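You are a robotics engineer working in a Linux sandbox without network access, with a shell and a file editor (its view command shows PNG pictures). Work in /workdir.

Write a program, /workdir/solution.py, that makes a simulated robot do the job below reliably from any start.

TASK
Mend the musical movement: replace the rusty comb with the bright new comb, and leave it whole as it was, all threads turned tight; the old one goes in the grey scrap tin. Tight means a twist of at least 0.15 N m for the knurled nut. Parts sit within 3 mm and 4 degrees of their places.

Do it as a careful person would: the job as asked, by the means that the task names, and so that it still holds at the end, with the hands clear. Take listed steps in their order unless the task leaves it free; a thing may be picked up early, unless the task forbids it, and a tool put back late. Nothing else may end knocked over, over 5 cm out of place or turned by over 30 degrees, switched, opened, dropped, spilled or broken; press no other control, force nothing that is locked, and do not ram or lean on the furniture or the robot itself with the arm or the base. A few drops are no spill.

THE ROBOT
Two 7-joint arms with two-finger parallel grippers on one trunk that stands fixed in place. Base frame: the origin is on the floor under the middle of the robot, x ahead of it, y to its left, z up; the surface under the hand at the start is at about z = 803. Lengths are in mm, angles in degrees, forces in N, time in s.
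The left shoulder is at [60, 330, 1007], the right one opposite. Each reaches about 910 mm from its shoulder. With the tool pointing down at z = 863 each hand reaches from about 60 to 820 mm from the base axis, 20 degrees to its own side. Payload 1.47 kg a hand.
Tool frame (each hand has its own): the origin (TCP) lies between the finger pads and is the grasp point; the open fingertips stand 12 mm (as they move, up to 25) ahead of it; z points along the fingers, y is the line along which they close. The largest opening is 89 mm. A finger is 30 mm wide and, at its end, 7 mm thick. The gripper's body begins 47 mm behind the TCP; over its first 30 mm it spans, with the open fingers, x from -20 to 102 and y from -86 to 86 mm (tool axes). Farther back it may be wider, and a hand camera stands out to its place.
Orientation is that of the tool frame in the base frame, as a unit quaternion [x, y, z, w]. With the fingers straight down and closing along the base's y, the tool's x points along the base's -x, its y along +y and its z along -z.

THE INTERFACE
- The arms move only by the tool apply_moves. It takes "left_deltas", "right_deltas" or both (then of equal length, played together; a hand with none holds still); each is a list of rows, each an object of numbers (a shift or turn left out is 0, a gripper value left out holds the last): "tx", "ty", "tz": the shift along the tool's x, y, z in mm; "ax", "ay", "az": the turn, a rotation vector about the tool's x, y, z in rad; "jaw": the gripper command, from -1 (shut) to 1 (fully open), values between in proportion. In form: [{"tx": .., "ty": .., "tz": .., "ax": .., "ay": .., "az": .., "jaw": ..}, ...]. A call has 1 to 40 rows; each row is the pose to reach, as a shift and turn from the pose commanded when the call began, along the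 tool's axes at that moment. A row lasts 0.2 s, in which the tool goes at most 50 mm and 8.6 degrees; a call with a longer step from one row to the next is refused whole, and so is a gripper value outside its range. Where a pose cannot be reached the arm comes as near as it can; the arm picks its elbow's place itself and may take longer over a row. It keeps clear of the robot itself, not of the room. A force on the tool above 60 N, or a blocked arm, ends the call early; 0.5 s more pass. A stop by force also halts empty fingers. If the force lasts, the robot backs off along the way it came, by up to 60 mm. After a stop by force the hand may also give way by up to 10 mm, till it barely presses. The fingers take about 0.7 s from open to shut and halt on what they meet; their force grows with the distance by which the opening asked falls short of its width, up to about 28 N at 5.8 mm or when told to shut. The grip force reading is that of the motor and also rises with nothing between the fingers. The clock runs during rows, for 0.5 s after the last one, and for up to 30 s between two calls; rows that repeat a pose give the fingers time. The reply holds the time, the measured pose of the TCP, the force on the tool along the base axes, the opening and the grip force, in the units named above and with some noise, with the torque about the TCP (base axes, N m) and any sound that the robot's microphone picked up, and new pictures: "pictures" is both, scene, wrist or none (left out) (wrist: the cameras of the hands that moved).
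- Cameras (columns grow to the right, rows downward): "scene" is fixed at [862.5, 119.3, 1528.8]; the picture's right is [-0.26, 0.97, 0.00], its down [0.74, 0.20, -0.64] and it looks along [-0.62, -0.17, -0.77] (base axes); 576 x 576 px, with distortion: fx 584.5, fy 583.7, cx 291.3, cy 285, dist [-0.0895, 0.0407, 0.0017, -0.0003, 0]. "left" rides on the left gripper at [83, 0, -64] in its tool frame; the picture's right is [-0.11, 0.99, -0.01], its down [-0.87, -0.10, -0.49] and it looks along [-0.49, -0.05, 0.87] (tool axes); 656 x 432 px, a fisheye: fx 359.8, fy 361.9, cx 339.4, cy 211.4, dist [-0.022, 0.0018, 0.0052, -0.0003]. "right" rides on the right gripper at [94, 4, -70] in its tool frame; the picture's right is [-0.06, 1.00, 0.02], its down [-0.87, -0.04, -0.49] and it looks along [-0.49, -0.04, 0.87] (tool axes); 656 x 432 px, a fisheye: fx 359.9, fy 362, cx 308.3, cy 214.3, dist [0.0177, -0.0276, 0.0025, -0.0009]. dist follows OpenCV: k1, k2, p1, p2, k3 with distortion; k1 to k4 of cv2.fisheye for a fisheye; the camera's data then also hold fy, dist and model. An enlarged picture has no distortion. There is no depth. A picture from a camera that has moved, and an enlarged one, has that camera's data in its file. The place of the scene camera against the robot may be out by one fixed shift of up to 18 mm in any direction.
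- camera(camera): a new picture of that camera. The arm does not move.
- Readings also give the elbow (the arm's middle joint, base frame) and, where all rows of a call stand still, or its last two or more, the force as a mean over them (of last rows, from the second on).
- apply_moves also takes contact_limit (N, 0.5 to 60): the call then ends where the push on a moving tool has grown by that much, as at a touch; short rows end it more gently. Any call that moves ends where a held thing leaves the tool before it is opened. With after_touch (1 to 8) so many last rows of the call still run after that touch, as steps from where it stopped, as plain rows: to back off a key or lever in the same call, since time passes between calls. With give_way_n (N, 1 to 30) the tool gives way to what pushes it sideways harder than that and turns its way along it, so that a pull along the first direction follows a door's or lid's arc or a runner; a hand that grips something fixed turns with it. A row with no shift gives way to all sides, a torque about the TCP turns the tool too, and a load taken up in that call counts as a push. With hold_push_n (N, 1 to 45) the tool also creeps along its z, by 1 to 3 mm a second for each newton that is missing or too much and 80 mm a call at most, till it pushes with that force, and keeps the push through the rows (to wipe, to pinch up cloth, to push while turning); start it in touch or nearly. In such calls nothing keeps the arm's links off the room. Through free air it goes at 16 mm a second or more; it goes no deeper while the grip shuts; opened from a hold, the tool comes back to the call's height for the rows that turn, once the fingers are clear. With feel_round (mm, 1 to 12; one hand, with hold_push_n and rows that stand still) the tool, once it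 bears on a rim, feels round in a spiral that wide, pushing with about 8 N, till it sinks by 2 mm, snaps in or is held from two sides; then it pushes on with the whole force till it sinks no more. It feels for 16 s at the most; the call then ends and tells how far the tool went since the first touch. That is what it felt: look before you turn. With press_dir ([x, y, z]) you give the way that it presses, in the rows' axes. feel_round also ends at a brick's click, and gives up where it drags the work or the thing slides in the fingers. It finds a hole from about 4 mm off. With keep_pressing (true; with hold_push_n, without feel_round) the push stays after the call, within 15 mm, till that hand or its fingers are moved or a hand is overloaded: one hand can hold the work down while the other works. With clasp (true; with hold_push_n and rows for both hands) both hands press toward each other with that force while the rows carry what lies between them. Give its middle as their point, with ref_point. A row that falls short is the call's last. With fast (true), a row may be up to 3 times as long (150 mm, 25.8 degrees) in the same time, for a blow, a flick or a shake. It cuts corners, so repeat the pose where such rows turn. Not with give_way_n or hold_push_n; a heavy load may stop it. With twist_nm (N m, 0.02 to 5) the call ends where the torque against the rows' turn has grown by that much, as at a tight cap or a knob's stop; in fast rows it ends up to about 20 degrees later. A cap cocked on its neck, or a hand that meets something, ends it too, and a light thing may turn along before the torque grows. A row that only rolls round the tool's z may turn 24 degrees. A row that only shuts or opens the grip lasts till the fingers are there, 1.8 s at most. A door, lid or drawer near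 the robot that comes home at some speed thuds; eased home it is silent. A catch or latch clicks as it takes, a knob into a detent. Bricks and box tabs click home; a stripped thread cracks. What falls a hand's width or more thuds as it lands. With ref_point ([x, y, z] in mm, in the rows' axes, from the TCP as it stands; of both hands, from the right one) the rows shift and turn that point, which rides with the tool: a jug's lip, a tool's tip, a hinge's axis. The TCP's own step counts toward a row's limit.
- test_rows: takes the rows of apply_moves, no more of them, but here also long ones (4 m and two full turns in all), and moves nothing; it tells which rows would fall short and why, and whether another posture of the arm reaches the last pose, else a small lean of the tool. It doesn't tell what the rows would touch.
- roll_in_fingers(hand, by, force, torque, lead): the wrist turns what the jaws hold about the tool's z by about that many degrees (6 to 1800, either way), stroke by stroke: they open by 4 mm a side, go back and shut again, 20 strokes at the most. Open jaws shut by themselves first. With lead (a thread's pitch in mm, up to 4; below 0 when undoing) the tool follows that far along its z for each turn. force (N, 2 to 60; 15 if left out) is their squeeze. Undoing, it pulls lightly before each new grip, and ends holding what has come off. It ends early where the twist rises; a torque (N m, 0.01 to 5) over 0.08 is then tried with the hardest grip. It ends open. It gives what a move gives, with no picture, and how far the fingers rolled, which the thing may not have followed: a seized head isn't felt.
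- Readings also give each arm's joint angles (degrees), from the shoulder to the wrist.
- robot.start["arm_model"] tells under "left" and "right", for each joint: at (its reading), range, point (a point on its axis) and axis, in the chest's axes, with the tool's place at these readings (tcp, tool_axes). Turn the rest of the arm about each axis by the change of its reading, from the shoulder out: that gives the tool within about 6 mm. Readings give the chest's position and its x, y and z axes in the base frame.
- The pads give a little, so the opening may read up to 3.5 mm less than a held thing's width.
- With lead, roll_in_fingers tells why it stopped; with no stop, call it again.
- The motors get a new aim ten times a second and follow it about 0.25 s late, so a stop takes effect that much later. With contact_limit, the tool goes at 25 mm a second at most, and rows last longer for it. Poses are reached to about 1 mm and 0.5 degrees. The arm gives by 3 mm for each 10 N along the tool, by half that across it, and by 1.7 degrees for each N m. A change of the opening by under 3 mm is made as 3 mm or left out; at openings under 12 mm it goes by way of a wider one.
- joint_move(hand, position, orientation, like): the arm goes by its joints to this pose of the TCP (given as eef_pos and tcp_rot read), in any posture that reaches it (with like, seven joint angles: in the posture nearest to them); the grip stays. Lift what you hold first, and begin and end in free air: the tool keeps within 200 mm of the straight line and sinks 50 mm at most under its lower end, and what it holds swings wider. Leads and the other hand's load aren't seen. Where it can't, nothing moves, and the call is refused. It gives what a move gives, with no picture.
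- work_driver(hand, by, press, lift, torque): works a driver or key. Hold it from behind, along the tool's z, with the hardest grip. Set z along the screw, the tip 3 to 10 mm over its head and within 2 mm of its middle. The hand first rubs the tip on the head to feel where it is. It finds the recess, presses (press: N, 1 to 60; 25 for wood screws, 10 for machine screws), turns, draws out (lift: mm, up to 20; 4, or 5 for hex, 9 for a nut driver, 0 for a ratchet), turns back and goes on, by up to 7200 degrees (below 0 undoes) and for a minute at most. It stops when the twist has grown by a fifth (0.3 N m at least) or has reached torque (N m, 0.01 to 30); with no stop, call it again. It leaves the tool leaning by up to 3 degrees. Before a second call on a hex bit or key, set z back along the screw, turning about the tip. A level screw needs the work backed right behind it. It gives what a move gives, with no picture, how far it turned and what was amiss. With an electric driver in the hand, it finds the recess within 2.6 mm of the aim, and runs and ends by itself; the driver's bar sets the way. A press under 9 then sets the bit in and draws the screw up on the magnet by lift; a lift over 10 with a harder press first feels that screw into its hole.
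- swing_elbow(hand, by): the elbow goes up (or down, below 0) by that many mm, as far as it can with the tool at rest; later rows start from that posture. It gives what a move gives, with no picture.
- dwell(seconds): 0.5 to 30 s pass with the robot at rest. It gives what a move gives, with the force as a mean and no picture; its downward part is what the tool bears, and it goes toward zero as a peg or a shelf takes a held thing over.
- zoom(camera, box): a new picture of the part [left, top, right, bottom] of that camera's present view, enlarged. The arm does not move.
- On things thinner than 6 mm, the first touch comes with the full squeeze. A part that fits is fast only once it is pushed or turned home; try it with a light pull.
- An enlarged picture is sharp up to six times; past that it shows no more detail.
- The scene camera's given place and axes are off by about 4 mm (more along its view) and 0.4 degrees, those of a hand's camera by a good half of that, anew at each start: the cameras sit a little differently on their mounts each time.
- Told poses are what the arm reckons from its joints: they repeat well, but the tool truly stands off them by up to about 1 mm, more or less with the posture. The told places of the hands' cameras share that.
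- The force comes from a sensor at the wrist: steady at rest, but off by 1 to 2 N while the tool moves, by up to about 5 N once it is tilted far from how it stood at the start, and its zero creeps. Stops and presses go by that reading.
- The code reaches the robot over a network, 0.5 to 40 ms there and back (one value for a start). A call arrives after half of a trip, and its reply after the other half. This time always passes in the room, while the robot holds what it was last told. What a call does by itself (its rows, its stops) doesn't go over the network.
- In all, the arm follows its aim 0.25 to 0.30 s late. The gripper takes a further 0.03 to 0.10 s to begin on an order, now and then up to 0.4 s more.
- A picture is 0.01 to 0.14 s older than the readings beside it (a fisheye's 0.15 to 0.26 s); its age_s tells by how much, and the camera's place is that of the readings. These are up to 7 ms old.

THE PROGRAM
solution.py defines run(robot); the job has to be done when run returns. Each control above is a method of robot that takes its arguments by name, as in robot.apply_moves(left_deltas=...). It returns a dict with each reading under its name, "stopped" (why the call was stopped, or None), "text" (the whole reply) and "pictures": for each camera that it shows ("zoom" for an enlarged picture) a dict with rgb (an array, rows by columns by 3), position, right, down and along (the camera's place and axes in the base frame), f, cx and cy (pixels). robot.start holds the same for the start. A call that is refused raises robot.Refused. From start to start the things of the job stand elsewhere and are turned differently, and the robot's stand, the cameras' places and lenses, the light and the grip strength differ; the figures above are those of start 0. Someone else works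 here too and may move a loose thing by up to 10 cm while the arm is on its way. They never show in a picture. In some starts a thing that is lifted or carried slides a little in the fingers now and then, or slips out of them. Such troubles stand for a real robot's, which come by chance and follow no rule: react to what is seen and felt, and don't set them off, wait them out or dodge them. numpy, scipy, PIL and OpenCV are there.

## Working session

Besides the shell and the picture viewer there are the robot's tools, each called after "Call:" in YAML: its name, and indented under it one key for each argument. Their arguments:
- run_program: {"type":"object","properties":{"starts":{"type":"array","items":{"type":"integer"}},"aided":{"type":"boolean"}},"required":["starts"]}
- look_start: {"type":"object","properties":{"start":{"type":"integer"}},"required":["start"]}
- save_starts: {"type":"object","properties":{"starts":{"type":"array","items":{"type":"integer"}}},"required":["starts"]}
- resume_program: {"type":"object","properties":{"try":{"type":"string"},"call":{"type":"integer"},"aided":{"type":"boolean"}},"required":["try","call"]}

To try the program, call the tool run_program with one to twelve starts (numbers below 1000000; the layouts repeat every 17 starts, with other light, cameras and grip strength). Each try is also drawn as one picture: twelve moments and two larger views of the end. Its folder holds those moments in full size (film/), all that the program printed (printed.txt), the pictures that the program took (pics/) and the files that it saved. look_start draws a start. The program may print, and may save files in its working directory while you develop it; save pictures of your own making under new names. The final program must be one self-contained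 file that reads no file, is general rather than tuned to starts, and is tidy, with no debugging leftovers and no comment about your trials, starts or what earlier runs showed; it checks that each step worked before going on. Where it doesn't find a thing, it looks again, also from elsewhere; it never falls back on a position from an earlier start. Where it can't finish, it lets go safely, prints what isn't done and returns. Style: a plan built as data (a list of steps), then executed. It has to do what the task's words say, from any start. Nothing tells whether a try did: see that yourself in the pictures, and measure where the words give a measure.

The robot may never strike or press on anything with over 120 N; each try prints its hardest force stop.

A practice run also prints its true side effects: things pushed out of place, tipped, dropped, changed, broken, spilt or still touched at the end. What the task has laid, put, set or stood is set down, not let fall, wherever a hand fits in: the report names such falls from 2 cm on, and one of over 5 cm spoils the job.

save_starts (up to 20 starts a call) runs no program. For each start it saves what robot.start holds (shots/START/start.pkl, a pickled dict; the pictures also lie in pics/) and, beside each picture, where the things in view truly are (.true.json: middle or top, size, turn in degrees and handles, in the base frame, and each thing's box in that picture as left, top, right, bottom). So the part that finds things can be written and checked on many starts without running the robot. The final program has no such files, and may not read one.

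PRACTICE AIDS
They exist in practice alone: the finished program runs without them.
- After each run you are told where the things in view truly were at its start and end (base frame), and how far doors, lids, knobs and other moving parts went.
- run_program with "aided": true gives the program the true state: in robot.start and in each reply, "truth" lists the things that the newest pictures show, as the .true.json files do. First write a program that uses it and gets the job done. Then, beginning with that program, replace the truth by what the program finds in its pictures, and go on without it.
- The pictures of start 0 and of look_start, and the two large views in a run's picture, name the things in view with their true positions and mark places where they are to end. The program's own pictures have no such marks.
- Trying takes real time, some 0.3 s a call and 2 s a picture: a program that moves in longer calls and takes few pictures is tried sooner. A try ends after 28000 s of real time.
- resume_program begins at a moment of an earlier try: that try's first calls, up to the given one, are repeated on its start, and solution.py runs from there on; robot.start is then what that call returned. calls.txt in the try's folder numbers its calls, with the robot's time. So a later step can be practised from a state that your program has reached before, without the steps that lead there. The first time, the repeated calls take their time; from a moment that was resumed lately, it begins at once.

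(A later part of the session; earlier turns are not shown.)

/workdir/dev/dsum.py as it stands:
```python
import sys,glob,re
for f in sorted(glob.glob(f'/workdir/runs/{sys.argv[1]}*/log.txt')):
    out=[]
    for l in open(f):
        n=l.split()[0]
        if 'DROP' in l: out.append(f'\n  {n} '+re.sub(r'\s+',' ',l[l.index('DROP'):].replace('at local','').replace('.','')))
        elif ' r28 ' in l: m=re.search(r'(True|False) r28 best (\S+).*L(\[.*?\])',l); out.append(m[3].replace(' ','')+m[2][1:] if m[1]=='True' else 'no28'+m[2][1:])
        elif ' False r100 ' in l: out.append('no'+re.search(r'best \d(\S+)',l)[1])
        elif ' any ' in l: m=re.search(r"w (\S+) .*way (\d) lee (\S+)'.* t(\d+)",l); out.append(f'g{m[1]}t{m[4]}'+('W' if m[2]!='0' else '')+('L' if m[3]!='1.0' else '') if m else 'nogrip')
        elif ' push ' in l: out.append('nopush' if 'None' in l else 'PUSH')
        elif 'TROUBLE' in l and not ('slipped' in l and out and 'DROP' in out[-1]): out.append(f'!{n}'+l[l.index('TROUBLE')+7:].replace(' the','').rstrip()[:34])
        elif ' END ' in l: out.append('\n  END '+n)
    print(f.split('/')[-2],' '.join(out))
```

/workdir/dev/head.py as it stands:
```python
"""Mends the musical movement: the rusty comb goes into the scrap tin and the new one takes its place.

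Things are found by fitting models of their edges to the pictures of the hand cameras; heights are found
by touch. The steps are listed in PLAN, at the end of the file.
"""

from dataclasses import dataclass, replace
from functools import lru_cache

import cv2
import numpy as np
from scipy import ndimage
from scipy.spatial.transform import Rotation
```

Call:
run_program:
  starts: [208,210,211,213,216,217]
  aided: true

```text
start 208: the program ran to its end; ended at 1450 s after 647 calls; force stops 0; side effects: none; picture: runs/039_start208/film.png
truly, at the start (base frame, mm): bright new comb middle [636.0, -98.0, 801.0], turned 4.0 degrees; brass clamp bar middle [597.0, -190.0, 851.0], turned 152.0 degrees; clear dust cover middle [586.0, -211.0, 860.0], turned 152.0 degrees; knurled nut middle [622.0, -202.0, 863.0], turned 38.0 degrees; knurled nut middle [573.0, -177.0, 861.0], turned 152.0 degrees; rusty comb middle [592.0, -199.0, 841.0], turned 152.0 degrees; scrap tin top [374.0, -134.0, 798.0], turned 169.0 degrees; lighter trigger middle [383.0, -301.0, 825.0], slid to -0.0 (shut 0.0, open 3.0); long gas lighter middle [352.0, -295.0, 807.0], turned 168.0 degrees; candle snuffer middle [381.0, -403.0, 812.0], turned 141.0 degrees; plant jug middle [540.0, -418.0, 855.0], turned -115.0 degrees; pillar candle middle [361.0, -545.0, 845.0], turned 143.0 degrees; grey scrap tin middle [374.0, -134.0, 805.0], turned 169.0 degrees; pillar candle middle [250.0, -592.0, 828.0], turned 141.0 degrees; music box crank middle [580.0, -478.0, 818.0], turned to -0.0 degrees (shut 0.0, open 360.0); musical movement middle [586.0, -211.0, 830.0], turned 152.0 degrees
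truly, at the end (base frame, mm): bright new comb middle [592.0, -199.0, 841.0], turned 152.0 degrees; brass clamp bar middle [597.0, -190.0, 851.0], turned 153.0 degrees; clear dust cover middle [768.0, -312.0, 837.0], turned 152.0 degrees; knurled nut middle [621.0, -202.0, 861.0], turned -123.0 degrees; knurled nut middle [540.0, -27.0, 806.0], turned 107.0 degrees; rusty comb middle [373.0, -138.0, 804.0], turned 169.0 degrees; scrap tin top [374.0, -134.0, 798.0], turned 169.0 degrees; musical movement middle [586.0, -211.0, 830.0], turned 152.0 degrees; grey scrap tin middle [374.0, -134.0, 805.0], turned 169.0 degrees; long gas lighter middle [352.0, -295.0, 807.0], turned 168.0 degrees; plant jug middle [540.0, -418.0, 855.0], turned -115.0 degrees; lighter trigger middle [383.0, -301.0, 825.0], slid to -0.0 (shut 0.0, open 3.0); music box lid middle [696.0, -486.0, 871.0], turned to -0.0 degrees (shut 0.0, open 100.0); music box crank middle [580.0, -478.0, 818.0], turned to -0.0 degrees (shut 0.0, open 360.0); walnut music box middle [696.0, -488.0, 829.0], turned 175.0 degrees
truly, parts that move: lighter trigger slides from 0 (shut) to 3 (open) mm: -0 at the start, -0 to -0 on the way, -0 at the end; music box crank turns from 0 (shut) to 360 (open) degrees: -0 at the start, -0 to -0 on the way, -0 at the end; music box lid turns from 0 (shut) to 100 (open) degrees: -0 at the start, -0 to -0 on the way, -0 at the end; typewriter carriage slides from 0 (shut) to 137 (open) mm: 0 at the start, 0 to 0 on the way, 0 at the end; typewriter 0 key slides from 0 (shut) to 12 (open) mm: -0 at the start, -0 to -0 on the way, -0 at the end; typewriter P key slides from 0 (shut) to 12 (open) mm: -0 at the start, -0 to -0 on the way, -0 at the end; typewriter 9 key slides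 from 0 (shut) to 12 (open) mm: -0 at the start, -0 to -0 on the way, -0 at the end; typewriter O key slides from 0 (shut) to 12 (open) mm: -0 at the start, -0 to -0 on the way, -0 at the end
set the second nut aside: the second nut slipped out of the fingers
put the rusty comb in the tin: the rusty comb slipped out of the fingers
put the first nut on its stud: the first nut slipped out of the fingers
put the first nut on its stud: the fingers did not close on the first nut
put the first nut on its stud: the first nut is not to be seen
STOPPED put the first nut on its stud ['the first nut is not to be seen']

start 210: the program ran to its end; ended at 924 s after 398 calls; force stops 0; side effects: none; picture: runs/039_start210/film.png
truly, at the start (base frame, mm): bright new comb middle [373.0, 141.0, 803.0], turned -92.0 degrees; brass clamp bar middle [571.0, 115.0, 853.0], turned -158.0 degrees; clear dust cover middle [580.0, 92.0, 861.0], turned -158.0 degrees; knurled nut middle [596.0, 125.0, 865.0], turned -167.0 degrees; knurled nut middle [545.0, 105.0, 864.0], turned 68.0 degrees; rusty comb middle [574.0, 105.0, 843.0], turned -158.0 degrees; scrap tin top [385.0, 13.0, 801.0], turned 175.0 degrees; lighter trigger middle [437.0, -72.0, 827.0], slid to -0.0 (shut 0.0, open 3.0); long gas lighter middle [406.0, -79.0, 809.0], turned -168.0 degrees; candle snuffer middle [475.0, -221.0, 816.0], turned -158.0 degrees; plant jug middle [605.0, -67.0, 857.0], turned -99.0 degrees; pillar candle middle [530.0, -296.0, 851.0], turned -155.0 degrees; grey scrap tin middle [385.0, 13.0, 808.0], turned 175.0 degrees; music box crank middle [679.0, -208.0, 821.0], turned to -0.0 degrees (shut 0.0, open 360.0); musical movement middle [580.0, 92.0,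 832.0], turned -158.0 degrees; music box lid middle [756.0, -120.0, 874.0], turned to -0.0 degrees (shut 0.0, open 100.0)
truly, at the end (base frame, mm): bright new comb middle [373.0, 141.0, 803.0], turned -92.0 degrees; brass clamp bar middle [547.0, 198.0, 801.0], turned -170.0 degrees; clear dust cover middle [794.0, 137.0, 839.0], turned -170.0 degrees; knurled nut middle [469.0, 172.0, 804.0], turned 110.0 degrees; knurled nut middle [421.0, 108.0, 804.0], turned 176.0 degrees; rusty comb middle [556.0, 91.0, 844.0], turned -170.0 degrees; scrap tin top [385.0, 13.0, 801.0], turned 175.0 degrees; musical movement middle [579.0, 93.0, 832.0], turned -158.0 degrees; grey scrap tin middle [385.0, 13.0, 808.0], turned 175.0 degrees; plant jug middle [605.0, -67.0, 857.0], turned -99.0 degrees; pillar candle middle [442.0, -428.0, 832.0], turned -133.0 degrees; long gas lighter middle [406.0, -79.0, 809.0], turned -168.0 degrees; lighter trigger middle [437.0, -72.0, 827.0], slid to -0.0 (shut 0.0, open 3.0); pillar candle middle [530.0, -296.0, 851.0], turned -155.0 degrees; music box lid middle [756.0, -120.0, 874.0], turned to -0.0 degrees (shut 0.0, open 100.0); candle snuffer middle [475.0, -221.0, 816.0], turned -158.0 degrees
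truly, parts that move: lighter trigger slides from 0 (shut) to 3 (open) mm: -0 at the start, -0 to -0 on the way, -0 at the end; music box crank turns from 0 (shut) to 360 (open) degrees: -0 at the start, -0 to -0 on the way, -0 at the end; music box lid turns from 0 (shut) to 100 (open) degrees: -0 at the start, -0 to -0 on the way, -0 at the end; typewriter space bar slides from 0 (shut) to 10 (open) mm: -0 at the start, -0 to -0 on the way, -0 at the end; typewriter V key slides from 0 (shut) to 12 (open) mm: -0 at the start, -0 to -0 on the way, -0 at the end; typewriter C key slides from 0 (shut) to 12 (open) mm: -0 at the start, -0 to -0 on the way, -0 at the end
set the second nut aside: the second nut slipped out of the fingers
set the second nut aside: the left arm was stopped: it fell short
put the rusty comb in the tin: the rusty comb slipped out of the fingers
put the rusty comb in the tin: the rusty comb is not to be seen
STOPPED put the rusty comb in the tin ['the rusty comb is not to be seen']

start 211: the program ran to its end; ended at 831 s after 364 calls; force stops 0; side effects: new comb on the floor; picture: runs/039_start211/film.png
truly, at the start (base frame, mm): bright new comb middle [508.0, -32.0, 806.0], turned -118.0 degrees; brass clamp bar middle [643.0, 77.0, 856.0], turned -113.0 degrees; clear dust cover middle [665.0, 67.0, 865.0], turned -113.0 degrees; knurled nut middle [654.0, 102.0, 867.0], turned -180.0 degrees; knurled nut middle [633.0, 52.0, 867.0], turned -113.0 degrees; rusty comb middle [652.0, 73.0, 846.0], turned -113.0 degrees; scrap tin top [587.0, -126.0, 804.0], turned 46.0 degrees; grey scrap tin middle [587.0, -126.0, 811.0], turned 46.0 degrees; lighter trigger middle [722.0, -191.0, 831.0], slid to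 -0.0 (shut 0.0, open 3.0); long gas lighter middle [701.0, -214.0, 813.0], turned -132.0 degrees; musical movement middle [665.0, 67.0, 836.0], turned -113.0 degrees
truly, at the end (base frame, mm): bright new comb middle [426.0, 31.0, 6.0], turned 168.0 degrees; brass clamp bar middle [691.0, 221.0, 804.0], turned 19.0 degrees; clear dust cover middle [816.0, 234.0, 843.0], turned -124.0 degrees; knurled nut middle [534.0, 50.0, 807.0], turned 80.0 degrees; knurled nut middle [551.0, -43.0, 807.0], turned 96.0 degrees; rusty comb middle [593.0, -125.0, 810.0], turned -134.0 degrees; scrap tin top [587.0, -126.0, 804.0], turned 46.0 degrees; musical movement middle [666.0, 69.0, 836.0], turned -113.0 degrees; plant jug middle [832.0, -46.0, 861.0], turned -82.0 degrees; music box crank middle [929.0, 51.0, 825.0], turned to -0.0 degrees (shut 0.0, open 360.0); grey scrap tin middle [587.0, -126.0, 811.0], turned 46.0 degrees; long gas lighter middle [701.0, -214.0, 813.0], turned -132.0 degrees; lighter trigger middle [722.0, -191.0, 831.0], slid to -0.0 (shut 0.0, open 3.0); music box lid middle [1047.0, 62.0, 878.0], turned to -0.0 degrees (shut 0.0, open 100.0)
truly, parts that move: lighter trigger slides from 0 (shut) to 3 (open) mm: -0 at the start, -0 to -0 on the way, -0 at the end; music box crank turns from 0 (shut) to 360 (open) degrees: -0 at the start, -0 to -0 on the way, -0 at the end; music box lid turns from 0 (shut) to 100 (open) degrees: -0 at the start, -0 to -0 on the way, -0 at the end; typewriter stop key slides from 0 (shut) to 12 (open) mm: -0 at the start, -0 to -0 on the way, -0 at the end; typewriter comma key slides from 0 (shut) to 12 (open) mm: -0 at the start, -0 to -0 on the way, -0 at the end; typewriter L key slides from 0 (shut) to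 12 (open) mm: -0 at the start, -0 to -0 on the way, -0 at the end; typewriter M key slides from 0 (shut) to 12 (open) mm: -0 at the start, -0 to -0 on the way, -0 at the end
fit the new comb: the new comb slipped out of the fingers
fit the new comb: the new comb is not to be seen
STOPPED fit the new comb ['the new comb is not to be seen']

start 213: the program ran to its end; ended at 635 s after 277 calls; force stops 0; side effects: movement clamp on the floor; picture: runs/039_start213/film.png
truly, at the start (base frame, mm): bright new comb middle [327.0, 55.0, 808.0], turned 160.0 degrees; brass clamp bar middle [553.0, 13.0, 855.0], turned -174.0 degrees; clear dust cover middle [556.0, -10.0, 864.0], turned -174.0 degrees; knurled nut middle [579.0, 16.0, 865.0], turned -174.0 degrees; knurled nut middle [527.0, 10.0, 866.0], turned -14.0 degrees; rusty comb middle [554.0, 3.0, 846.0], turned -174.0 degrees; scrap tin top [347.0, -52.0, 806.0], turned 179.0 degrees; lighter trigger middle [382.0, -181.0, 832.0], slid to -0.0 (shut 0.0, open 3.0); long gas lighter middle [351.0, -182.0, 814.0], turned -178.0 degrees; grey scrap tin middle [347.0, -52.0, 812.0], turned 179.0 degrees; candle snuffer middle [369.0, -257.0, 820.0], turned 177.0 degrees; plant jug middle [551.0, -213.0, 862.0], turned -105.0 degrees; pillar candle middle [365.0, -353.0, 849.0], turned -158.0 degrees; musical movement middle [556.0, -10.0, 836.0], turned -174.0 degrees; music box crank middle [606.0, -288.0, 826.0], turned to -0.0 degrees (shut 0.0, open 360.0); pillar candle middle [336.0, -447.0, 835.0], turned 158.0 degrees
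truly, at the end (base frame, mm): 
truly, parts that move: lighter trigger slides from 0 (shut) to 3 (open) mm: -0 at the start, -0 to -0 on the way, -0 at the end; music box crank turns from 0 (shut) to 360 (open) degrees: -0 at the start, -0 to -0 on the way, -0 at the end; music box lid turns from 0 (shut) to 100 (open) degrees: -0 at the start, -0 to -0 on the way, -0 at the end; typewriter 0 key slides from 0 (shut) to 11 (open) mm: -0 at the start, -0 to -0 on the way, -0 at the end; typewriter P key slides from 0 (shut) to 11 (open) mm: -0 at the start, -0 to -0 on the way, -0 at the end; typewriter stop key slides from 0 (shut) to 11 (open) mm: -0 at the start, -0 to -0 on the way, -0 at the end; typewriter L key slides from 0 (shut) to 11 (open) mm: -0 at the start, -0 to -0 on the way, -0 at the end; typewriter comma key slides from 0 (shut) to 11 (open) mm: -0 at the start, -0 to -0 on the way, -0 at the end
take off the clamp bar: the clamp bar slipped out of the fingers
take off the clamp bar: the clamp bar is not to be seen
STOPPED take off the clamp bar ['the clamp bar is not to be seen']

start 216: the program ran to its end; ended at 1661 s after 767 calls; force stops 0; side effects: none; picture: runs/039_start216/film.png
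truly, at the start (base frame, mm): bright new comb middle [492.0, -64.0, 797.0], turned -96.0 degrees; brass clamp bar middle [662.0, 114.0, 845.0], turned -116.0 degrees; clear dust cover middle [683.0, 104.0, 854.0], turned -116.0 degrees; knurled nut middle [674.0, 138.0, 857.0], turned -100.0 degrees; knurled nut middle [650.0, 90.0, 856.0], turned 100.0 degrees; rusty comb middle [671.0, 110.0, 836.0], turned -116.0 degrees; scrap tin top [597.0, -114.0, 795.0], turned -131.0 degrees; grey scrap tin middle [597.0, -114.0, 801.0], turned -131.0 degrees; musical movement middle [683.0, 104.0, 825.0], turned -116.0 degrees
truly, at the end (base frame, mm): bright new comb middle [670.0, 110.0, 836.0], turned -116.0 degrees; brass clamp bar middle [662.0, 115.0, 845.0], turned -116.0 degrees; clear dust cover middle [833.0, 258.0, 832.0], turned -128.0 degrees; knurled nut middle [673.0, 139.0, 856.0], turned 167.0 degrees; knurled nut middle [570.0, -6.0, 803.0], turned 111.0 degrees; rusty comb middle [598.0, -117.0, 800.0], turned -117.0 degrees; scrap tin top [596.0, -114.0, 795.0], turned -131.0 degrees; grey scrap tin middle [596.0, -114.0, 801.0], turned -131.0 degrees; musical movement middle [682.0, 105.0, 825.0], turned -116.0 degrees; lighter trigger middle [701.0, -137.0, 821.0], slid to -0.0 (shut 0.0, open 3.0); long gas lighter middle [682.0, -163.0, 803.0], turned -127.0 degrees; plant jug middle [850.0, -16.0, 851.0], turned -33.0 degrees; candle snuffer middle [838.0, -216.0, 809.0], turned -84.0 degrees; music box crank middle [961.0, -45.0, 815.0], turned to -0.0 degrees (shut 0.0, open 360.0)
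truly, parts that move: lighter trigger slides from 0 (shut) to 3 (open) mm: -0 at the start, -0 to -0 on the way, -0 at the end; music box lid turns from 0 (shut) to 100 (open) degrees: -0 at the start, -0 to -0 on the way, -0 at the end; music box crank turns from 0 (shut) to 360 (open) degrees: -0 at the start, -0 to -0 on the way, -0 at the end; typewriter stop key slides from 0 (shut) to 12 (open) mm: -0 at the start, -0 to -0 on the way, -0 at the end; typewriter P key slides from 0 (shut) to 12 (open) mm: -0 at the start, -0 to -0 on the way, -0 at the end; typewriter L key slides from 0 (shut) to 12 (open) mm: -0 at the start, -0 to -0 on the way, -0 at the end; typewriter comma key slides from 0 (shut) to 12 (open) mm: -0 at the start, -0 to -0 on the way, -0 at the end
fit the new comb: the new comb slipped out of the fingers
put the clamp bar back: the clamp bar slipped out of the fingers
put the first nut on its stud: the first nut slipped out of the fingers
put the first nut on its stud: the first nut is not to be seen
STOPPED put the first nut on its stud ['the first nut is not to be seen']

start 217: the program ran to its end; ended at 2004 s after 887 calls; force stops 0; side effects: none; picture: runs/039_start217/film.png
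truly, at the start (base frame, mm): bright new comb middle [580.0, -140.0, 807.0], turned -89.0 degrees; brass clamp bar middle [640.0, 98.0, 858.0], turned -104.0 degrees; clear dust cover middle [664.0, 92.0, 867.0], turned -104.0 degrees; knurled nut middle [647.0, 125.0, 869.0], turned 24.0 degrees; knurled nut middle [633.0, 71.0, 869.0], turned -104.0 degrees; rusty comb middle [650.0, 96.0, 848.0], turned -104.0 degrees; scrap tin top [685.0, -133.0, 805.0], turned -83.0 degrees; musical movement middle [664.0, 92.0, 837.0], turned -104.0 degrees
truly, at the end (base frame, mm): bright new comb middle [652.0, 96.0, 848.0], turned -104.0 degrees; brass clamp bar middle [642.0, 99.0, 858.0], turned -104.0 degrees; clear dust cover middle [666.0, 93.0, 867.0], turned -105.0 degrees; knurled nut middle [649.0, 126.0, 869.0], turned 169.0 degrees; knurled nut middle [635.0, 72.0, 869.0], turned -132.0 degrees; rusty comb middle [684.0, -134.0, 811.0], turned 96.0 degrees; scrap tin top [688.0, -135.0, 805.0], turned -84.0 degrees
truly, parts that move: lighter trigger slides from 0 (shut) to 3 (open) mm: -0 at the start, -0 to -0 on the way, -0 at the end; music box lid turns from 0 (shut) to 100 (open) degrees: -0 at the start, -0 to -0 on the way, -0 at the end; music box crank turns from 0 (shut) to 360 (open) degrees: -0 at the start, -0 to -0 on the way, -0 at the end; typewriter space bar slides from 0 (shut) to 10 (open) mm: -0 at the start, -0 to -0 on the way, -0 at the end; typewriter C key slides from 0 (shut) to 12 (open) mm: -0 at the start, -0 to -0 on the way, -0 at the end; typewriter V key slides from 0 (shut) to 12 (open) mm: -0 at the start, -0 to -0 on the way, -0 at the end; typewriter X key slides from 0 (shut) to 12 (open) mm: -0 at the start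, -0 to -0 on the way, -0 at the end
set the first nut aside: the first nut slipped out of the fingers
take off the clamp bar: the clamp bar slipped out of the fingers
put the rusty comb in the tin: the rusty comb slipped out of the fingers
fit the new comb: the new comb slipped out of the fingers
fit the new comb: the fingers met something on their way to the new comb
fit the new comb: the new comb slipped out of the fingers
fit the new comb: the fingers met something on their way to the new comb
fit the new comb: the new comb slipped out of the fingers
The movement is mended.
```

```bash
cd /workdir/dev; python3 dsum.py 039
```

```text
039_start208 
  185 DROP second nut [-22 -28 83]  [-24,-90,0,-5,0,0].85 
  234 DROP rusty comb [ 10 -22 83]  no.36 [1,102,0,-7,0,0].75 g21.5t0 [67,-110,0,12,0,0].73 
  472 DROP first nut [ 31 -24 82]  [56,-25,39,-175,-1,179].65 g23.3t60 [138,-80,12,-152,0,90].70 g23.3t0 !548 fingers did not close on first nu no28.49 no.52 no.46 no.44 !598 first nut is not to be seen no28.51 no.54 no.47 no.48 !647 first nut is not to be seen
039_start210 
  176 DROP second nut [-28 -45 81]  [-26,-40,34,0,0,90].65 g23.0t60 !216 left arm was stopped: it fell sho [-25,-40,34,-180,0,-90].65 g23.0t30 [71,-112,0,-148,0,0].86 
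  299 DROP rusty comb [ 20 -23 83]  no.46 no.46 no.45 no.43 !346 rusty comb is not to be seen no.48 no28.42 no.47 no.44 !398 rusty comb is not to be seen
039_start211 
  274 DROP new comb [ 25 -39 81]  no.47 no.00 no.43 no.45 !321 new comb is not to be seen no.48 no.00 no.47 no.43 !364 new comb is not to be seen
039_start213 
  187 DROP clamp bar [ 3 -25 80]  no.49 no.45 no.49 no.38 !234 clamp bar is not to be seen no.44 no.46 no.49 no.43 !277 clamp bar is not to be seen
039_start216 !242 new comb slipped out of fingers [143,-52,0,52,0,0].77 
  288 DROP clamp bar [ 10 -31 80]  [17,-106,0,-14,0,0].79 g22.6t0 [148,-51,0,70,0,0].84 
  474 DROP first nut [ 46 -28 81]  [73,-26,24,-161,0,1].67 g22.6t0 [132,-60,0,19,0,0].69 g22.6t0 [139,-41,13,19,0,-180].71 g22.6t60 no28.50 no28.44 no28.50 no28.47 !685 first nut is not to be seen no28.49 no28.49 no28.50 no28.49 !767 first nut is not to be seen
039_start217 
  115 DROP first nut [ 10 -33 87]  [28,-85,0,-175,0,0].83 
  211 DROP clamp bar [ -3 -26 84]  [-3,-24,65,2,-5,2].67 g15.9t1 [141,-21,0,17,0,0].77 !290 rusty comb slipped out of fingers [164,50,15,20,17,1].74 g21.7t20 [201,84,3,-158,0,1].77 
  367 DROP new comb [ 11 -25 84]  [5,9,48,180,1,-59].74 g21.7t59 !400 fingers met something onir way to [5,9,48,180,1,-59].73 g87.3t50 !440 new comb slipped out of fingers [10,9,48,180,1,-59].75 g21.7t59 !478 fingers met something onir way to [10,9,48,180,1,-60].75 g87.3t50 [245,-20,10,180,0,180].81 g42.9t60 !548 new comb slipped out of fingers [240,-10,10,-176,0,179].83 g42.9t60 [232,5,41,70,90,-164].77 g42.9t60 [243,-19,0,12,0,0].84 
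  END 887
```

```bash
cd /workdir/dev; ls; wc -l parts/*; cat build.sh; ls /workdir; ls /workdir/runs 2>/dev/null | tail -20
```

```text
base0.py
build.sh
cands.log
cands.pkl
cands.py
data.py
drops.py
drops2.py
dsum.py
e.py
e1.py
e2.py
ed.py
fall.py
fall_bar.txt
fall_comb.txt
fall_cover.txt
feats.log
feats.pkl
feats.py
final_031.py
fing.py
found.pkl
guard.py
head.py
hooks.py
last_full.py
lib.py
m1.png
m2.png
mont.py
nat.pkl
nat.py
ortho0.py
ov.py
parts
parts_021
parts_025
parts_026b
parts_029
parts_031
pl.py
plan_t.py
rec.py
resume.py
rounds.py
sc.py
slides.py
sm.py
sol_018.py
st.py
sumry.py
t.py
t192.py
t2_.py
t_.py
t_a.py
t_show.py
tables.py
tb.py
tight.py
truth.py
undo.py
v.png
v2.png
v_bar.png
v_comb.png
v_cover.png
x_179.py
x_lost.py
   145 parts/10_geometry.py
   176 parts/30_camera.py
   249 parts/35_arm.py
   178 parts/40_things.py
    95 parts/50_table.py
   339 parts/60_bench.py
   240 parts/70_reach.py
   540 parts/80_mender.py
    55 parts/90_plan.py
  2017 total
#!/bin/sh
cd /workdir
if [ "$1" = final ]; then cat dev/head.py dev/parts/*.py > solution.py
else cat dev/head.py dev/parts/*.py dev/guard.py dev/hooks.py > solution.py; [ -n "$1" ] && printf '%s\n' "$1" >> solution.py; fi
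python3 -c "import solution" && python3 -m pyflakes solution.py 2>/dev/null; wc -l solution.py
dev
pics
runs
shots
solution.py
start0
032_start214
032_start215
032_start216
032_start217
032_start218
032_start219
033_start209
033_start219
034_start209
034_start219
035_start209
036_start209
037_start219
038_start208
039_start208
039_start210
039_start211
039_start213
039_start216
039_start217
```

```bash
cd /workdir/dev; cat parts/60_bench.py; cat st.py
```

```text
# ---------------------------------------------------------- what lies where

GOOD_FIT, CLEAR_FIT = 0.5, 0.6
# How far a guess may be off: x, y, z, three turns, size and width.
LYING = (2, 2, 0, 0, 0, 2, 0.003, 0)
SEATED = (0.3, 0.3, 0.3, 0.1, 0.1, 0.3, 0.002, 0)
THREADED = (0.2, 0.2, 2, 0.1, 0.1, 0, 0, 0)
JUST_GRIPPED = (3, 3, 0, 0, 1, 2, 0, 0)
SUNK_IN_HAND = (0.15, 0.6, 3, 0, 1, 1, 0, 0)
SWUNG_IN_HAND = (2, 0.6, 1.5, 0, 3, 1, 0, 0)
TUMBLED, SEEN_AGAIN = (3, 3, 4, 12, 12, 12, 0, 0), (0.6, 0.6, 0.6, 0, 0, 0, 0, 0)
UNMEASURED = (3, 3, 0, 0, 0, 2, 0.02, 0)
TIN_LYING = (2, 2, 0.5, 0, 0, 2, 0.025, 0.03)
SEEN_FROM_AFAR = (5, 5, 8, 0, 0, 3, 0.03, 0.03)


class Bench:
    """The things of the job, kept up to date from pictures."""

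    def __init__(self):
        self.movement, self.tin = Thing("movement", MOVEMENT), Thing("scrap tin", TIN)
        self.parts = {part.name: part for part in (
            Thing("cover", COVER, (0, 0, COVER_SEAT)),
            Thing("first nut", NUT, (STUD_X, STUD_Y, NUT_SEAT)),
            Thing("second nut", NUT, (-STUD_X, STUD_Y, NUT_SEAT)),
            Thing("clamp bar", BAR, (0, STUD_Y, BAR_SEAT)),
            Thing("rusty comb", comb_shape(RUST), (0, STUD_Y, COMB_SEAT)),
            Thing("new comb", comb_shape(STEEL), (0, STUD_Y, COMB_SEAT)))}
        for part in self.parts.values():
            if part.name != "new comb":
                part.carrier, part.local = self.movement, part.seat
        self.table, self.misses = None, []

    @property
    def things(self):
        return [t for t in (self.movement, self.tin, *self.parts.values())
                if t.local and (t.carrier is not self.movement or self.movement.local)]

    def carried_by(self, thing):
        return [part for part in self.parts.values() if part.carrier is thing]

    def relief(self, margin, without=None, strangers=True):
        standing = [t for t in self.things if t is not without and not isinstance(t.carrier, Arm)]
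        return self.table.relief([solid for thing in standing for solid in thing.solids()], margin, strangers)

    def stands_on_table(self, thing):
        return not thing.carrier and thing.pose.R[2, 2] > 0.9999 and abs(thing.pose.p[2] - self.table.z) < 0.01

    def lies_in_tin(self, thing):
        corners = thing.corners()
        return outside(corners, self.tin.pose, self.tin.limits).max() == 0 and corners[:, 2].max() < self.table.z + 24

    def lay_table_at(self, z):
        self.table.z = z
        for thing in self.things:
            if not thing.carrier:
                thing.rest_at(thing.pose.at_height(z))

    def resize(self, scale):
        self.movement.scale = np.ones(3) * scale
        for part in self.parts.values():
            part.scale = self.movement.scale
            if part.carrier is self.movement:
                part.local = part.seat

    def outline(self, thing):
        """The level edges of a thing, in its frame; the movement is seen together with its parts."""
        parts = self.carried_by(thing) if thing is self.movement else []
        return np.concatenate([thing.edges] + [part.local(part.edges[::2]) for part in parts])

    def stud_edges(self, eye):
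        """The comb's block and the sides of the studs, as seen from a point in the movement's frame."""
        edges = [rectangle(-37.9, 37.9, STUD_Y - 8.1, STUD_Y + 8.1, COMB_SEAT, 4, 1)]
        for x in (-STUD_X, STUD_X):
            foot = np.array([x, STUD_Y, COMB_SEAT + 2])
            side = 2.35 * unit(np.cross(UP, eye - foot))
            if np.linalg.norm((eye - foot)[:2]) > 40:
                edges += [segment(foot + s, foot + s + 24 * UP, 2) for s in (side, -side)]
        return np.concatenate(edges) * self.movement.scale

    def solids_beside(self, thing, opaque=False):
        return [solid for other in self.things if thing not in (other, other.carrier)
                for solid in other.solids(None, opaque)]

    def fit(self, views, thing, guess, spread, reaches=(1.6, 1.0, 0.6, 0.6), edges=None):
        """How well the thing fits near a guess, with its pose and the change of its size."""
        others, parts = self.solids_beside(thing, True), self.carried_by(thing)
        edges = self.outline(thing) if edges is None else edges
        if thing is self.movement:
            edges = np.concatenate([edges, self.stud_edges(guess.inverse()(views[0].pose.p))])
        pivot = Pose()
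        if isinstance(thing.carrier, Arm):
            pivot = Pose(UP * (thing.shape.grip[0] + 6), guess.R.T @ thing.carrier.pose.R)

        def posed(values):
            return guess @ pivot @ nudge(values) @ pivot.inverse(), 1 + values[6] + values[7] * np.array([0, 1, 0])

        def sights(values):
            pose, growth = posed(values)
            return [(view, pose(edges * growth)) for view in views]

        def solids(values):
            pose = posed(values)[0]
            carried = [solid for part in parts for solid in part.solids(pose @ part.local, True)]
            return others + thing.solids(pose, True) + carried

        values, share = fit_edges(sights, spread, reaches, solids, strict=spread is SEEN_AGAIN)
        return (share, *posed(values))

    def candidates(self, view, thing, guess, radius, turns, cell, count):
        """Likely poses of a thing within a radius and a turn of the guess, with their scores."""
        edges = self.outline(thing)
        step = np.degrees(1.6 * cell / np.abs(edges[..., 0]).max())
        turns = min(turns, thing.shape.period / 2)
        yaws = np.linspace(-turns, turns, 2 * int(np.ceil(turns / step)) + 1)
        matches = match_edges(view, edges[::1 + len(edges) // 150], guess, radius, yaws, cell, 4 * count)
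        others = [t for t in self.things if t is not thing and not t.carrier and t.shape.period == thing.shape.period]
        return [(score, pose) for score, pose in matches if thing.has_its_hue(view, pose)
                and (not self.table or self.table.at(self.table.inland, pose.p) > -10)
                and all(pose.distance_to(other.pose) > 14 for other in others)][:count]

    def best_fit(self, view, thing, guesses, radius, turns, spread):
        """The share of edges that fit, and the pose, where a thing fits best around some guesses."""
        cell = 2.0 if thing is self.tin else max(0.5 if thing.shape is NUT else 0.8, radius / 120)
        reaches = (2.5, 1.6, 1.0, 1.0) if thing is self.tin else (1.6, 1.0, 0.6, 0.6)
        found = [c for guess in guesses for c in self.candidates(view, thing, guess, radius, turns, cell, 4)]
        poses = [pose for score, pose in sorted(found, key=first)[-4:] if score > 0.75 * max(found, key=first)[0]]
        fits = [self.fit([view], thing, pose, spread, reaches) for pose in (thing.pose, *poses)]
        return max(fits if fits[0][0] > CLEAR_FIT else fits[1:], key=first, default=(0, None))[:2]

    def recognise(self, view, thing, guesses=None, radius=12.0, turns=10.0):
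        """Looks for a thing in a view; where it is found, its pose is brought up to date."""
        spread = TIN_LYING if thing is self.tin else LYING
        share, pose = self.best_fit(view, thing, guesses or [thing.pose], radius, turns, spread)
        if share > GOOD_FIT:
            thing.rest_at(pose, thing.carrier)
        return share > GOOD_FIT

    def is_overturned(self, view, thing):
        """Whether a close view shows a thing lying on its top; if so, its pose is brought up to date."""
        if not thing.shape.holds or thing.shape.twins:
            return False
        turned = thing.pose @ Pose(UP * thing.limits[1, 2], turn("y", 180))
        away = unit((thing.pose.p - view.pose.p) * [1, 1, 0])
        upright, *others = (self.fit([view], thing, guess, LYING, edges=thing.all_edges)
                            for guess in (thing.pose, *(turned.shifted(away * d) for d in (0, 2, 4))))
        share, pose, _ = max(others, key=first)
        overturned = share > upright[0] + 0.04
        if overturned:
            thing.rest_at(pose)
        return overturned

    def look_closer(self, views, thing, spread):
        """Trims the pose of a thing that is nearly known."""
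        edges = thing.all_edges if thing.lost else None
        share, pose, _ = self.fit(views, thing, thing.pose, spread, (2.5, 1.6, 1.0, 0.6, 0.6), edges)
        if share > GOOD_FIT:
            thing.rest_at(pose, thing.carrier)

    def recognise_held(self, view, thing):
        """Finds how a thing sits in the fingers, where it may have sunk or even swung."""
        tool = thing.carrier.pose
        share, pose, _ = max((self.fit([view], thing, thing.pose.shifted(-UP * sunk), SUNK_IN_HAND)
                              for sunk in (0, -2, 2, 4, 6, 8)), key=first)
        if share < GOOD_FIT + 0.2:
            hinge = tool @ Pose([0, 0, 18])
            guesses = [hinge @ nudge([0, 0, sunk, 0, angle, 0]) @ hinge.inverse() @ thing.pose
                       for sunk, angle in grid([0, 4], range(-36, 37, 6))]
            swung = self.best_fit(view, thing, guesses, 14, 6, SWUNG_IN_HAND)
            share, pose = swung if swung[0] > share + 0.08 else (share, pose)
        if share > GOOD_FIT:
            thing.rest_at(pose, thing.carrier)
        return share > GOOD_FIT

    def recognise_seated(self, view, part):
        """Whether a part is seen on its seat in the movement."""
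        seat = self.movement.pose @ part.seat
        if part.shape is NUT:
            fits = (self.fit([view], part, seat.shifted(UP * z), THREADED) for z in (0, 2, 4, 6))
            share, pose, _ = max(fits, key=first)
            seat = seat.at_height(pose.p[2])
        else:
            share, pose, _ = self.fit([view], part, seat, LYING if part.shape is COVER else SEATED)
            seat = level([*pose.p[:2], seat.p[2]], pose.yaw) if part.shape is COVER else seat
        there = share > GOOD_FIT and part.has_its_hue(view, pose)
        if there:
            part.rest_at(seat, self.movement)
        return there

    def support(self, part, pose):
        """How far the points of a part would lie above the table and outside other things."""
        points = pose(part.all_edges[:, 0])
        return np.minimum(gap_to(points, self.solids_beside(part)), points[:, 2] - self.table.z)

    def may_lie_at(self, part, pose):
        """Whether a part would neither float there nor stick in something."""
        gaps = self.support(part, pose)
        on_table = self.table.at(self.table.inland, pose.p) > -10 and part.corners(pose)[:, 2].min() > self.table.z - 8
        return on_table and gaps.min() < 5 and np.mean(gaps < -3) < 0.3

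    def tumbled_guesses(self, views, part, middle, radius):
        """The likeliest poses of a part that may lie any way up, on the table or on other things."""
        centre, size = part.limits.mean(0), part.limits[1, 0]
        cell, turns, templates = 1.2 + size / 32, [], []
        for pitch, roll in part.shape.tumbles:
            tipped = Pose(R=turn("y", pitch) @ turn("x", roll)) @ Pose(-centre)
            edges = tipped(part.all_edges)
            edges = edges[in_sight(UP * 1e4, edges.mean(1), part.solids(tipped, True))]
            edges = edges[np.linspace(0, len(edges) - 1, 60).astype(int)]
            for yaw in np.arange(0, part.shape.period or 360, np.degrees(1.6 * cell / size)):
                turns.append(level([0, 0, 0], yaw) @ tipped)
                templates.append(edges @ turn("z", yaw).T)
        solids = self.solids_beside(part) + [(other.pose, other.limits + [[-2], [2]]) for other in self.things
                                             if other is not part and other.shape is part.shape]
        matches = match_in_space(views, templates, middle, radius, 62 + centre[2], cell, solids)
        guesses, axes = [], [0, 2] if part.shape.period else [2]
        for index in np.argsort([-score for score, _ in matches])[:600]:
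            pose = turns[index].shifted(matches[index][1])
            rivals = [other for other in guesses if np.linalg.norm(pose(centre) - other(centre)) < 4 * cell]
            novel = all(np.sum(pose.R * other.R, 0)[axes].min() < 0.88 for other in rivals)
            if novel and len(rivals) < 10 and self.may_lie_at(part, pose):
                guesses.append(pose)
        return [pose for pose in guesses if any(part.has_its_hue(view, pose) for view in views)][:30]

    def likeness(self, views, part, guess):
        """How much the views look like a part near a guess, and its pose there."""
        edges = part.all_edges
        pose = self.fit(views, part, guess, TUMBLED, (3, 2, 1.5, 1.0), edges)[1]
        if not self.may_lie_at(part, pose):
            return 0, pose
        share = np.mean(sorted(self.fit([view], part, pose, SEEN_AGAIN, (1.0, 0.6), edges)[0] for view in views)[1:])
        if share > GOOD_FIT and not part.shape.clear:
            points = pose(np.concatenate([points for _, points in part.shape.faces]) * part.scale)
            plain = np.concatenate([view.plainness(points)[view.sees(points, part.solids(pose))] for view in views])
            share -= 0.4 * max(0, 0.6 - np.mean([*plain, 0.5]))
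        unrest = np.interp(self.support(part, pose).min(), [-8, -1.5, 1, 4], [0.15, 0, 0, 0.06])
        return share + 0.06 * part.shape.clear - unrest, pose

    def recognise_tumbled(self, views, part, middle, radius, least):
        """Looks for a part in views from several sides; where it is found, its pose is brought up to date."""
        guesses = [part.pose, *self.tumbled_guesses(views, part, middle, radius)]
        share, pose = max((self.likeness(views, part, guess) for guess in guesses), key=first)
        centre = Pose(part.shape.boxes[0].mean(0) * part.scale)
        for turns in ([turn(axis, 180) for axis in "xyz"], [turn("x", roll) for roll in (-18, -9, 9, 18)]):
            guesses = [pose @ centre @ Pose(R=R) @ centre.inverse() for R in turns]
            share, pose = max((share, pose), *(self.likeness(views, part, guess) for guess in guesses), key=first)
        if share > least:
            self.come_to_rest(part, part.twin_nearest(pose))
        return share > least

    def come_to_rest(self, part, pose):
        """Notes where a part has fallen: upright on the table, onto its seat, or anyhow."""
        seat = self.movement.pose @ part.seat
        off, is_nut = seat.inverse() @ pose, part.shape is NUT
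        upright = pose.R[2, 2] > 0 and pose.tilt < (15 if is_nut else 6)
        if upright and pose.p[2] < self.table.z + 2.2:
            part.rest_at(level([*pose.p[:2], self.table.z], pose.yaw))
        elif upright and np.hypot(*off.p[:2]) < 2.5 and (off.p[2] < 8 if is_nut else off.p[2] < 3 and abs(off.yaw) < 3):
            part.rest_at(seat.at_height(pose.p[2]) if is_nut else seat, self.movement)
        else:
            part.rest_at(pose)

    def discover(self, views, thing, z):
        """Takes the likeliest pose of a thing in views from high up; tells whether there is one."""
        cell = float(np.clip(thing.limits[1, 0] / 30, 1.2, 2.5))
        found = [c for view in views
                 for c in self.candidates(view, thing, Pose([*view.pose.p[:2], z]), 230, 180, cell, 2)]
        score, pose = max(found, key=first, default=(0, None))
        if score > 0.25:
            thing.rest_at(pose)
        return score > 0.25

    def triangulate(self, views, thing):
        """Fits a thing in several views; tells the height at which it lies."""
        spread = SEEN_FROM_AFAR if thing is self.tin else (*SEEN_FROM_AFAR[:7], 0)
        thing.rest_at(self.fit(views, thing, thing.pose, spread, (7, 5, 3, 2, 1.5))[1])
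        return thing.pose.p[2]

    def measure_movement(self, view):
        """Finds the movement's size and pose, either way round, in a close view; tells whether it is there."""
        movement, fits = self.movement, []
        for way in (0, 180):
            guess, trials = movement.pose @ level([0, 0, 0], way), []
            for scale in np.arange(0.92, 1.11, 0.02):
                self.resize(scale)
                trials += [(*c, scale) for c in self.candidates(view, movement, guess, 20, 8, 1.2, 1)]
            _, guess, scale = max(trials, key=first, default=(0, guess, 1.0))
            self.resize(scale)
            share, pose, growth = self.fit([view], movement, guess, UNMEASURED)
            fits.append((share, pose, scale * growth))
        share, pose, scale = max(fits, key=first)
        self.resize(scale if share > GOOD_FIT else 1.0)
        if share > GOOD_FIT:
            movement.rest_at(pose)
        return share > GOOD_FIT

    # Goals are lists of an orientation, the points where it may be had, and their costs.

    def free_spots(self, thing):
        """Where a thing can stand on the bare table, with room for the fingers."""
        table = self.table
        kept = [(t.pose, t.finger_room) for t in self.things if t.shape.grip and t is not thing and not t.carrier]
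        taken = np.maximum(self.relief(0, thing), table.relief(kept, 0))
        room = ndimage.distance_transform_edt(taken < table.z + 1) * table.CELL
        away = np.linalg.norm(table.points - self.movement.pose([0, STUD_Y, 0]), axis=-1)
        near = ((room > 15) & (table.firm > 15) & (away < 380))[::2, ::2]
        points, away = table.points[::2, ::2][near] * [1, 1, 0] + UP * table.z, away[::2, ::2][near]
        sole = lattice(thing.limits * [1, 1, 0], 13)
        with_fingers = np.concatenate([sole, lattice(thing.finger_room * [1, 1, 0], 13)])
        goals = []
        for yaw in self.movement.pose.yaw + np.arange(0, 360, 12):
            R = turn("z", yaw)
            gap = table.at(room, points[:, None] + with_fingers @ R.T).min(1) - 6 * thing.shape.clear
            rim = table.at(table.firm, points[:, None] + sole @ R.T).min(1)
            costs = 0.4 * away + 6 * np.maximum(0, 22 - gap) + np.interp(rim, [0, 40, 110], [350, 100, 0])
            good = (gap > 5) & (rim > 10)
            goals.append((R, points[good], costs[good]))
        return goals

    def seats(self, part):
        seat = self.movement.pose @ part.seat
        yaws = range(0, 360, 15) if part.shape is NUT else [0]
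        return [(seat.R @ turn("z", yaw), seat.p[None], np.zeros(1)) for yaw in yaws]

    def spots_in_tin(self, comb):
        """Where a comb can be put on the tin's floor: flat or, to reach farther, edge first."""
        goals, inner = [], self.tin.limits[1, :2] - 6
        middles = grid(np.arange(-36, 37, 4), np.arange(-24, 25, 4), [3])
        for yaw, toward, tilt in np.concatenate([grid(range(0, 360, 15), [0], [0]),
                                                 grid(range(0, 360, 15), range(0, 360, 45), [8, 16])]):
            R = turn("z", toward) @ turn("x", tilt) @ turn("z", yaw - toward)
            corners = comb.corners(Pose(R=R))
            low, high = corners.min(0), corners.max(0)
            gap = (inner - np.abs(middles[:, :2]) - (high - low)[:2] / 2).min(1)
            points = self.tin.pose(middles - [*(low + high)[:2] / 2, low[2]])
            goals.append((self.tin.pose.R @ R, points[gap > 7], 8 * (20 - gap[gap > 7]) + 15 * tilt - 10 * low[2]))
        return goals
from lib import *
import json
np.set_printoptions(suppress=True,linewidth=200,precision=2)
class Rb: start=pickle.load(open('/workdir/shots/0/start.pkl','rb'))
def state(run,n):
    """mender and view as they were at picture n"""
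    r=load(f'/workdir/runs/{run}/rec/{n:03d}.pkl'); m=Mender(Rb); b=m.bench; s=r['state']
    for a in m.arms: a.note(r['last']); a.aim=a.pose
    arm=[a for a in m.arms if a.side==s['side']][0]; arm.lens_error=s['lens_error']
    by={t.name:t for t in (b.movement,b.tin,*b.parts.values())}; by.update({a.side:a for a in m.arms})
    for k,(p,R,sc,c) in s['things'].items():
        t=by[k]; t.local=Pose(p,R); t.scale=sc; t.carrier=by.get(c)
        if c in('left','right'): t.carrier.held=t
    t=Table.__new__(Table); t.z=s['z']
    if t.z:
        t.points=grid(*[t.CORNER[k]+t.CELL*np.arange(t.CELLS[k]) for k in (0,1)],[t.z]).reshape(*t.CELLS,3)
        for k,v in pickle.load(open(f'/workdir/runs/{run}/table.pkl','rb')).items(): setattr(t,k,v if k=='bare' else v.astype(float))
        if not hasattr(t,'firm'): t.firm=np.where(t.bare,t.inland,0)
        b.table=t
    v=arm.view_of(list(r['pictures'].values())[0]); v.truth=r['truth']
    return m,arm,v
def overlay(m,v,names=None,k=1):
    im=None
    for t in m.bench.things:
        if names is None or t.name in names: im=draw(v,t.pose(t.edges),im=im,k=k)
    return im
def save(ims,cols=3,h=480):
    ims=[cv2.resize(i,(int(i.shape[1]*h/i.shape[0]),h),interpolation=cv2.INTER_AREA) for i in ims]
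    rows=[np.hstack(ims[i:i+cols]) for i in range(0,len(ims),cols)]; W=max(r.shape[1] for r in rows)
    cv2.imwrite('/workdir/dev/v.png',np.vstack([np.pad(r,((0,0),(0,W-r.shape[1]),(0,0))) for r in rows])[...,::-1])
def tr(v,name): return [(t['centre'],t['yaw'],t['tilt']) for t in v.truth or [] if name in t['name'] and 'centre' in t]
```

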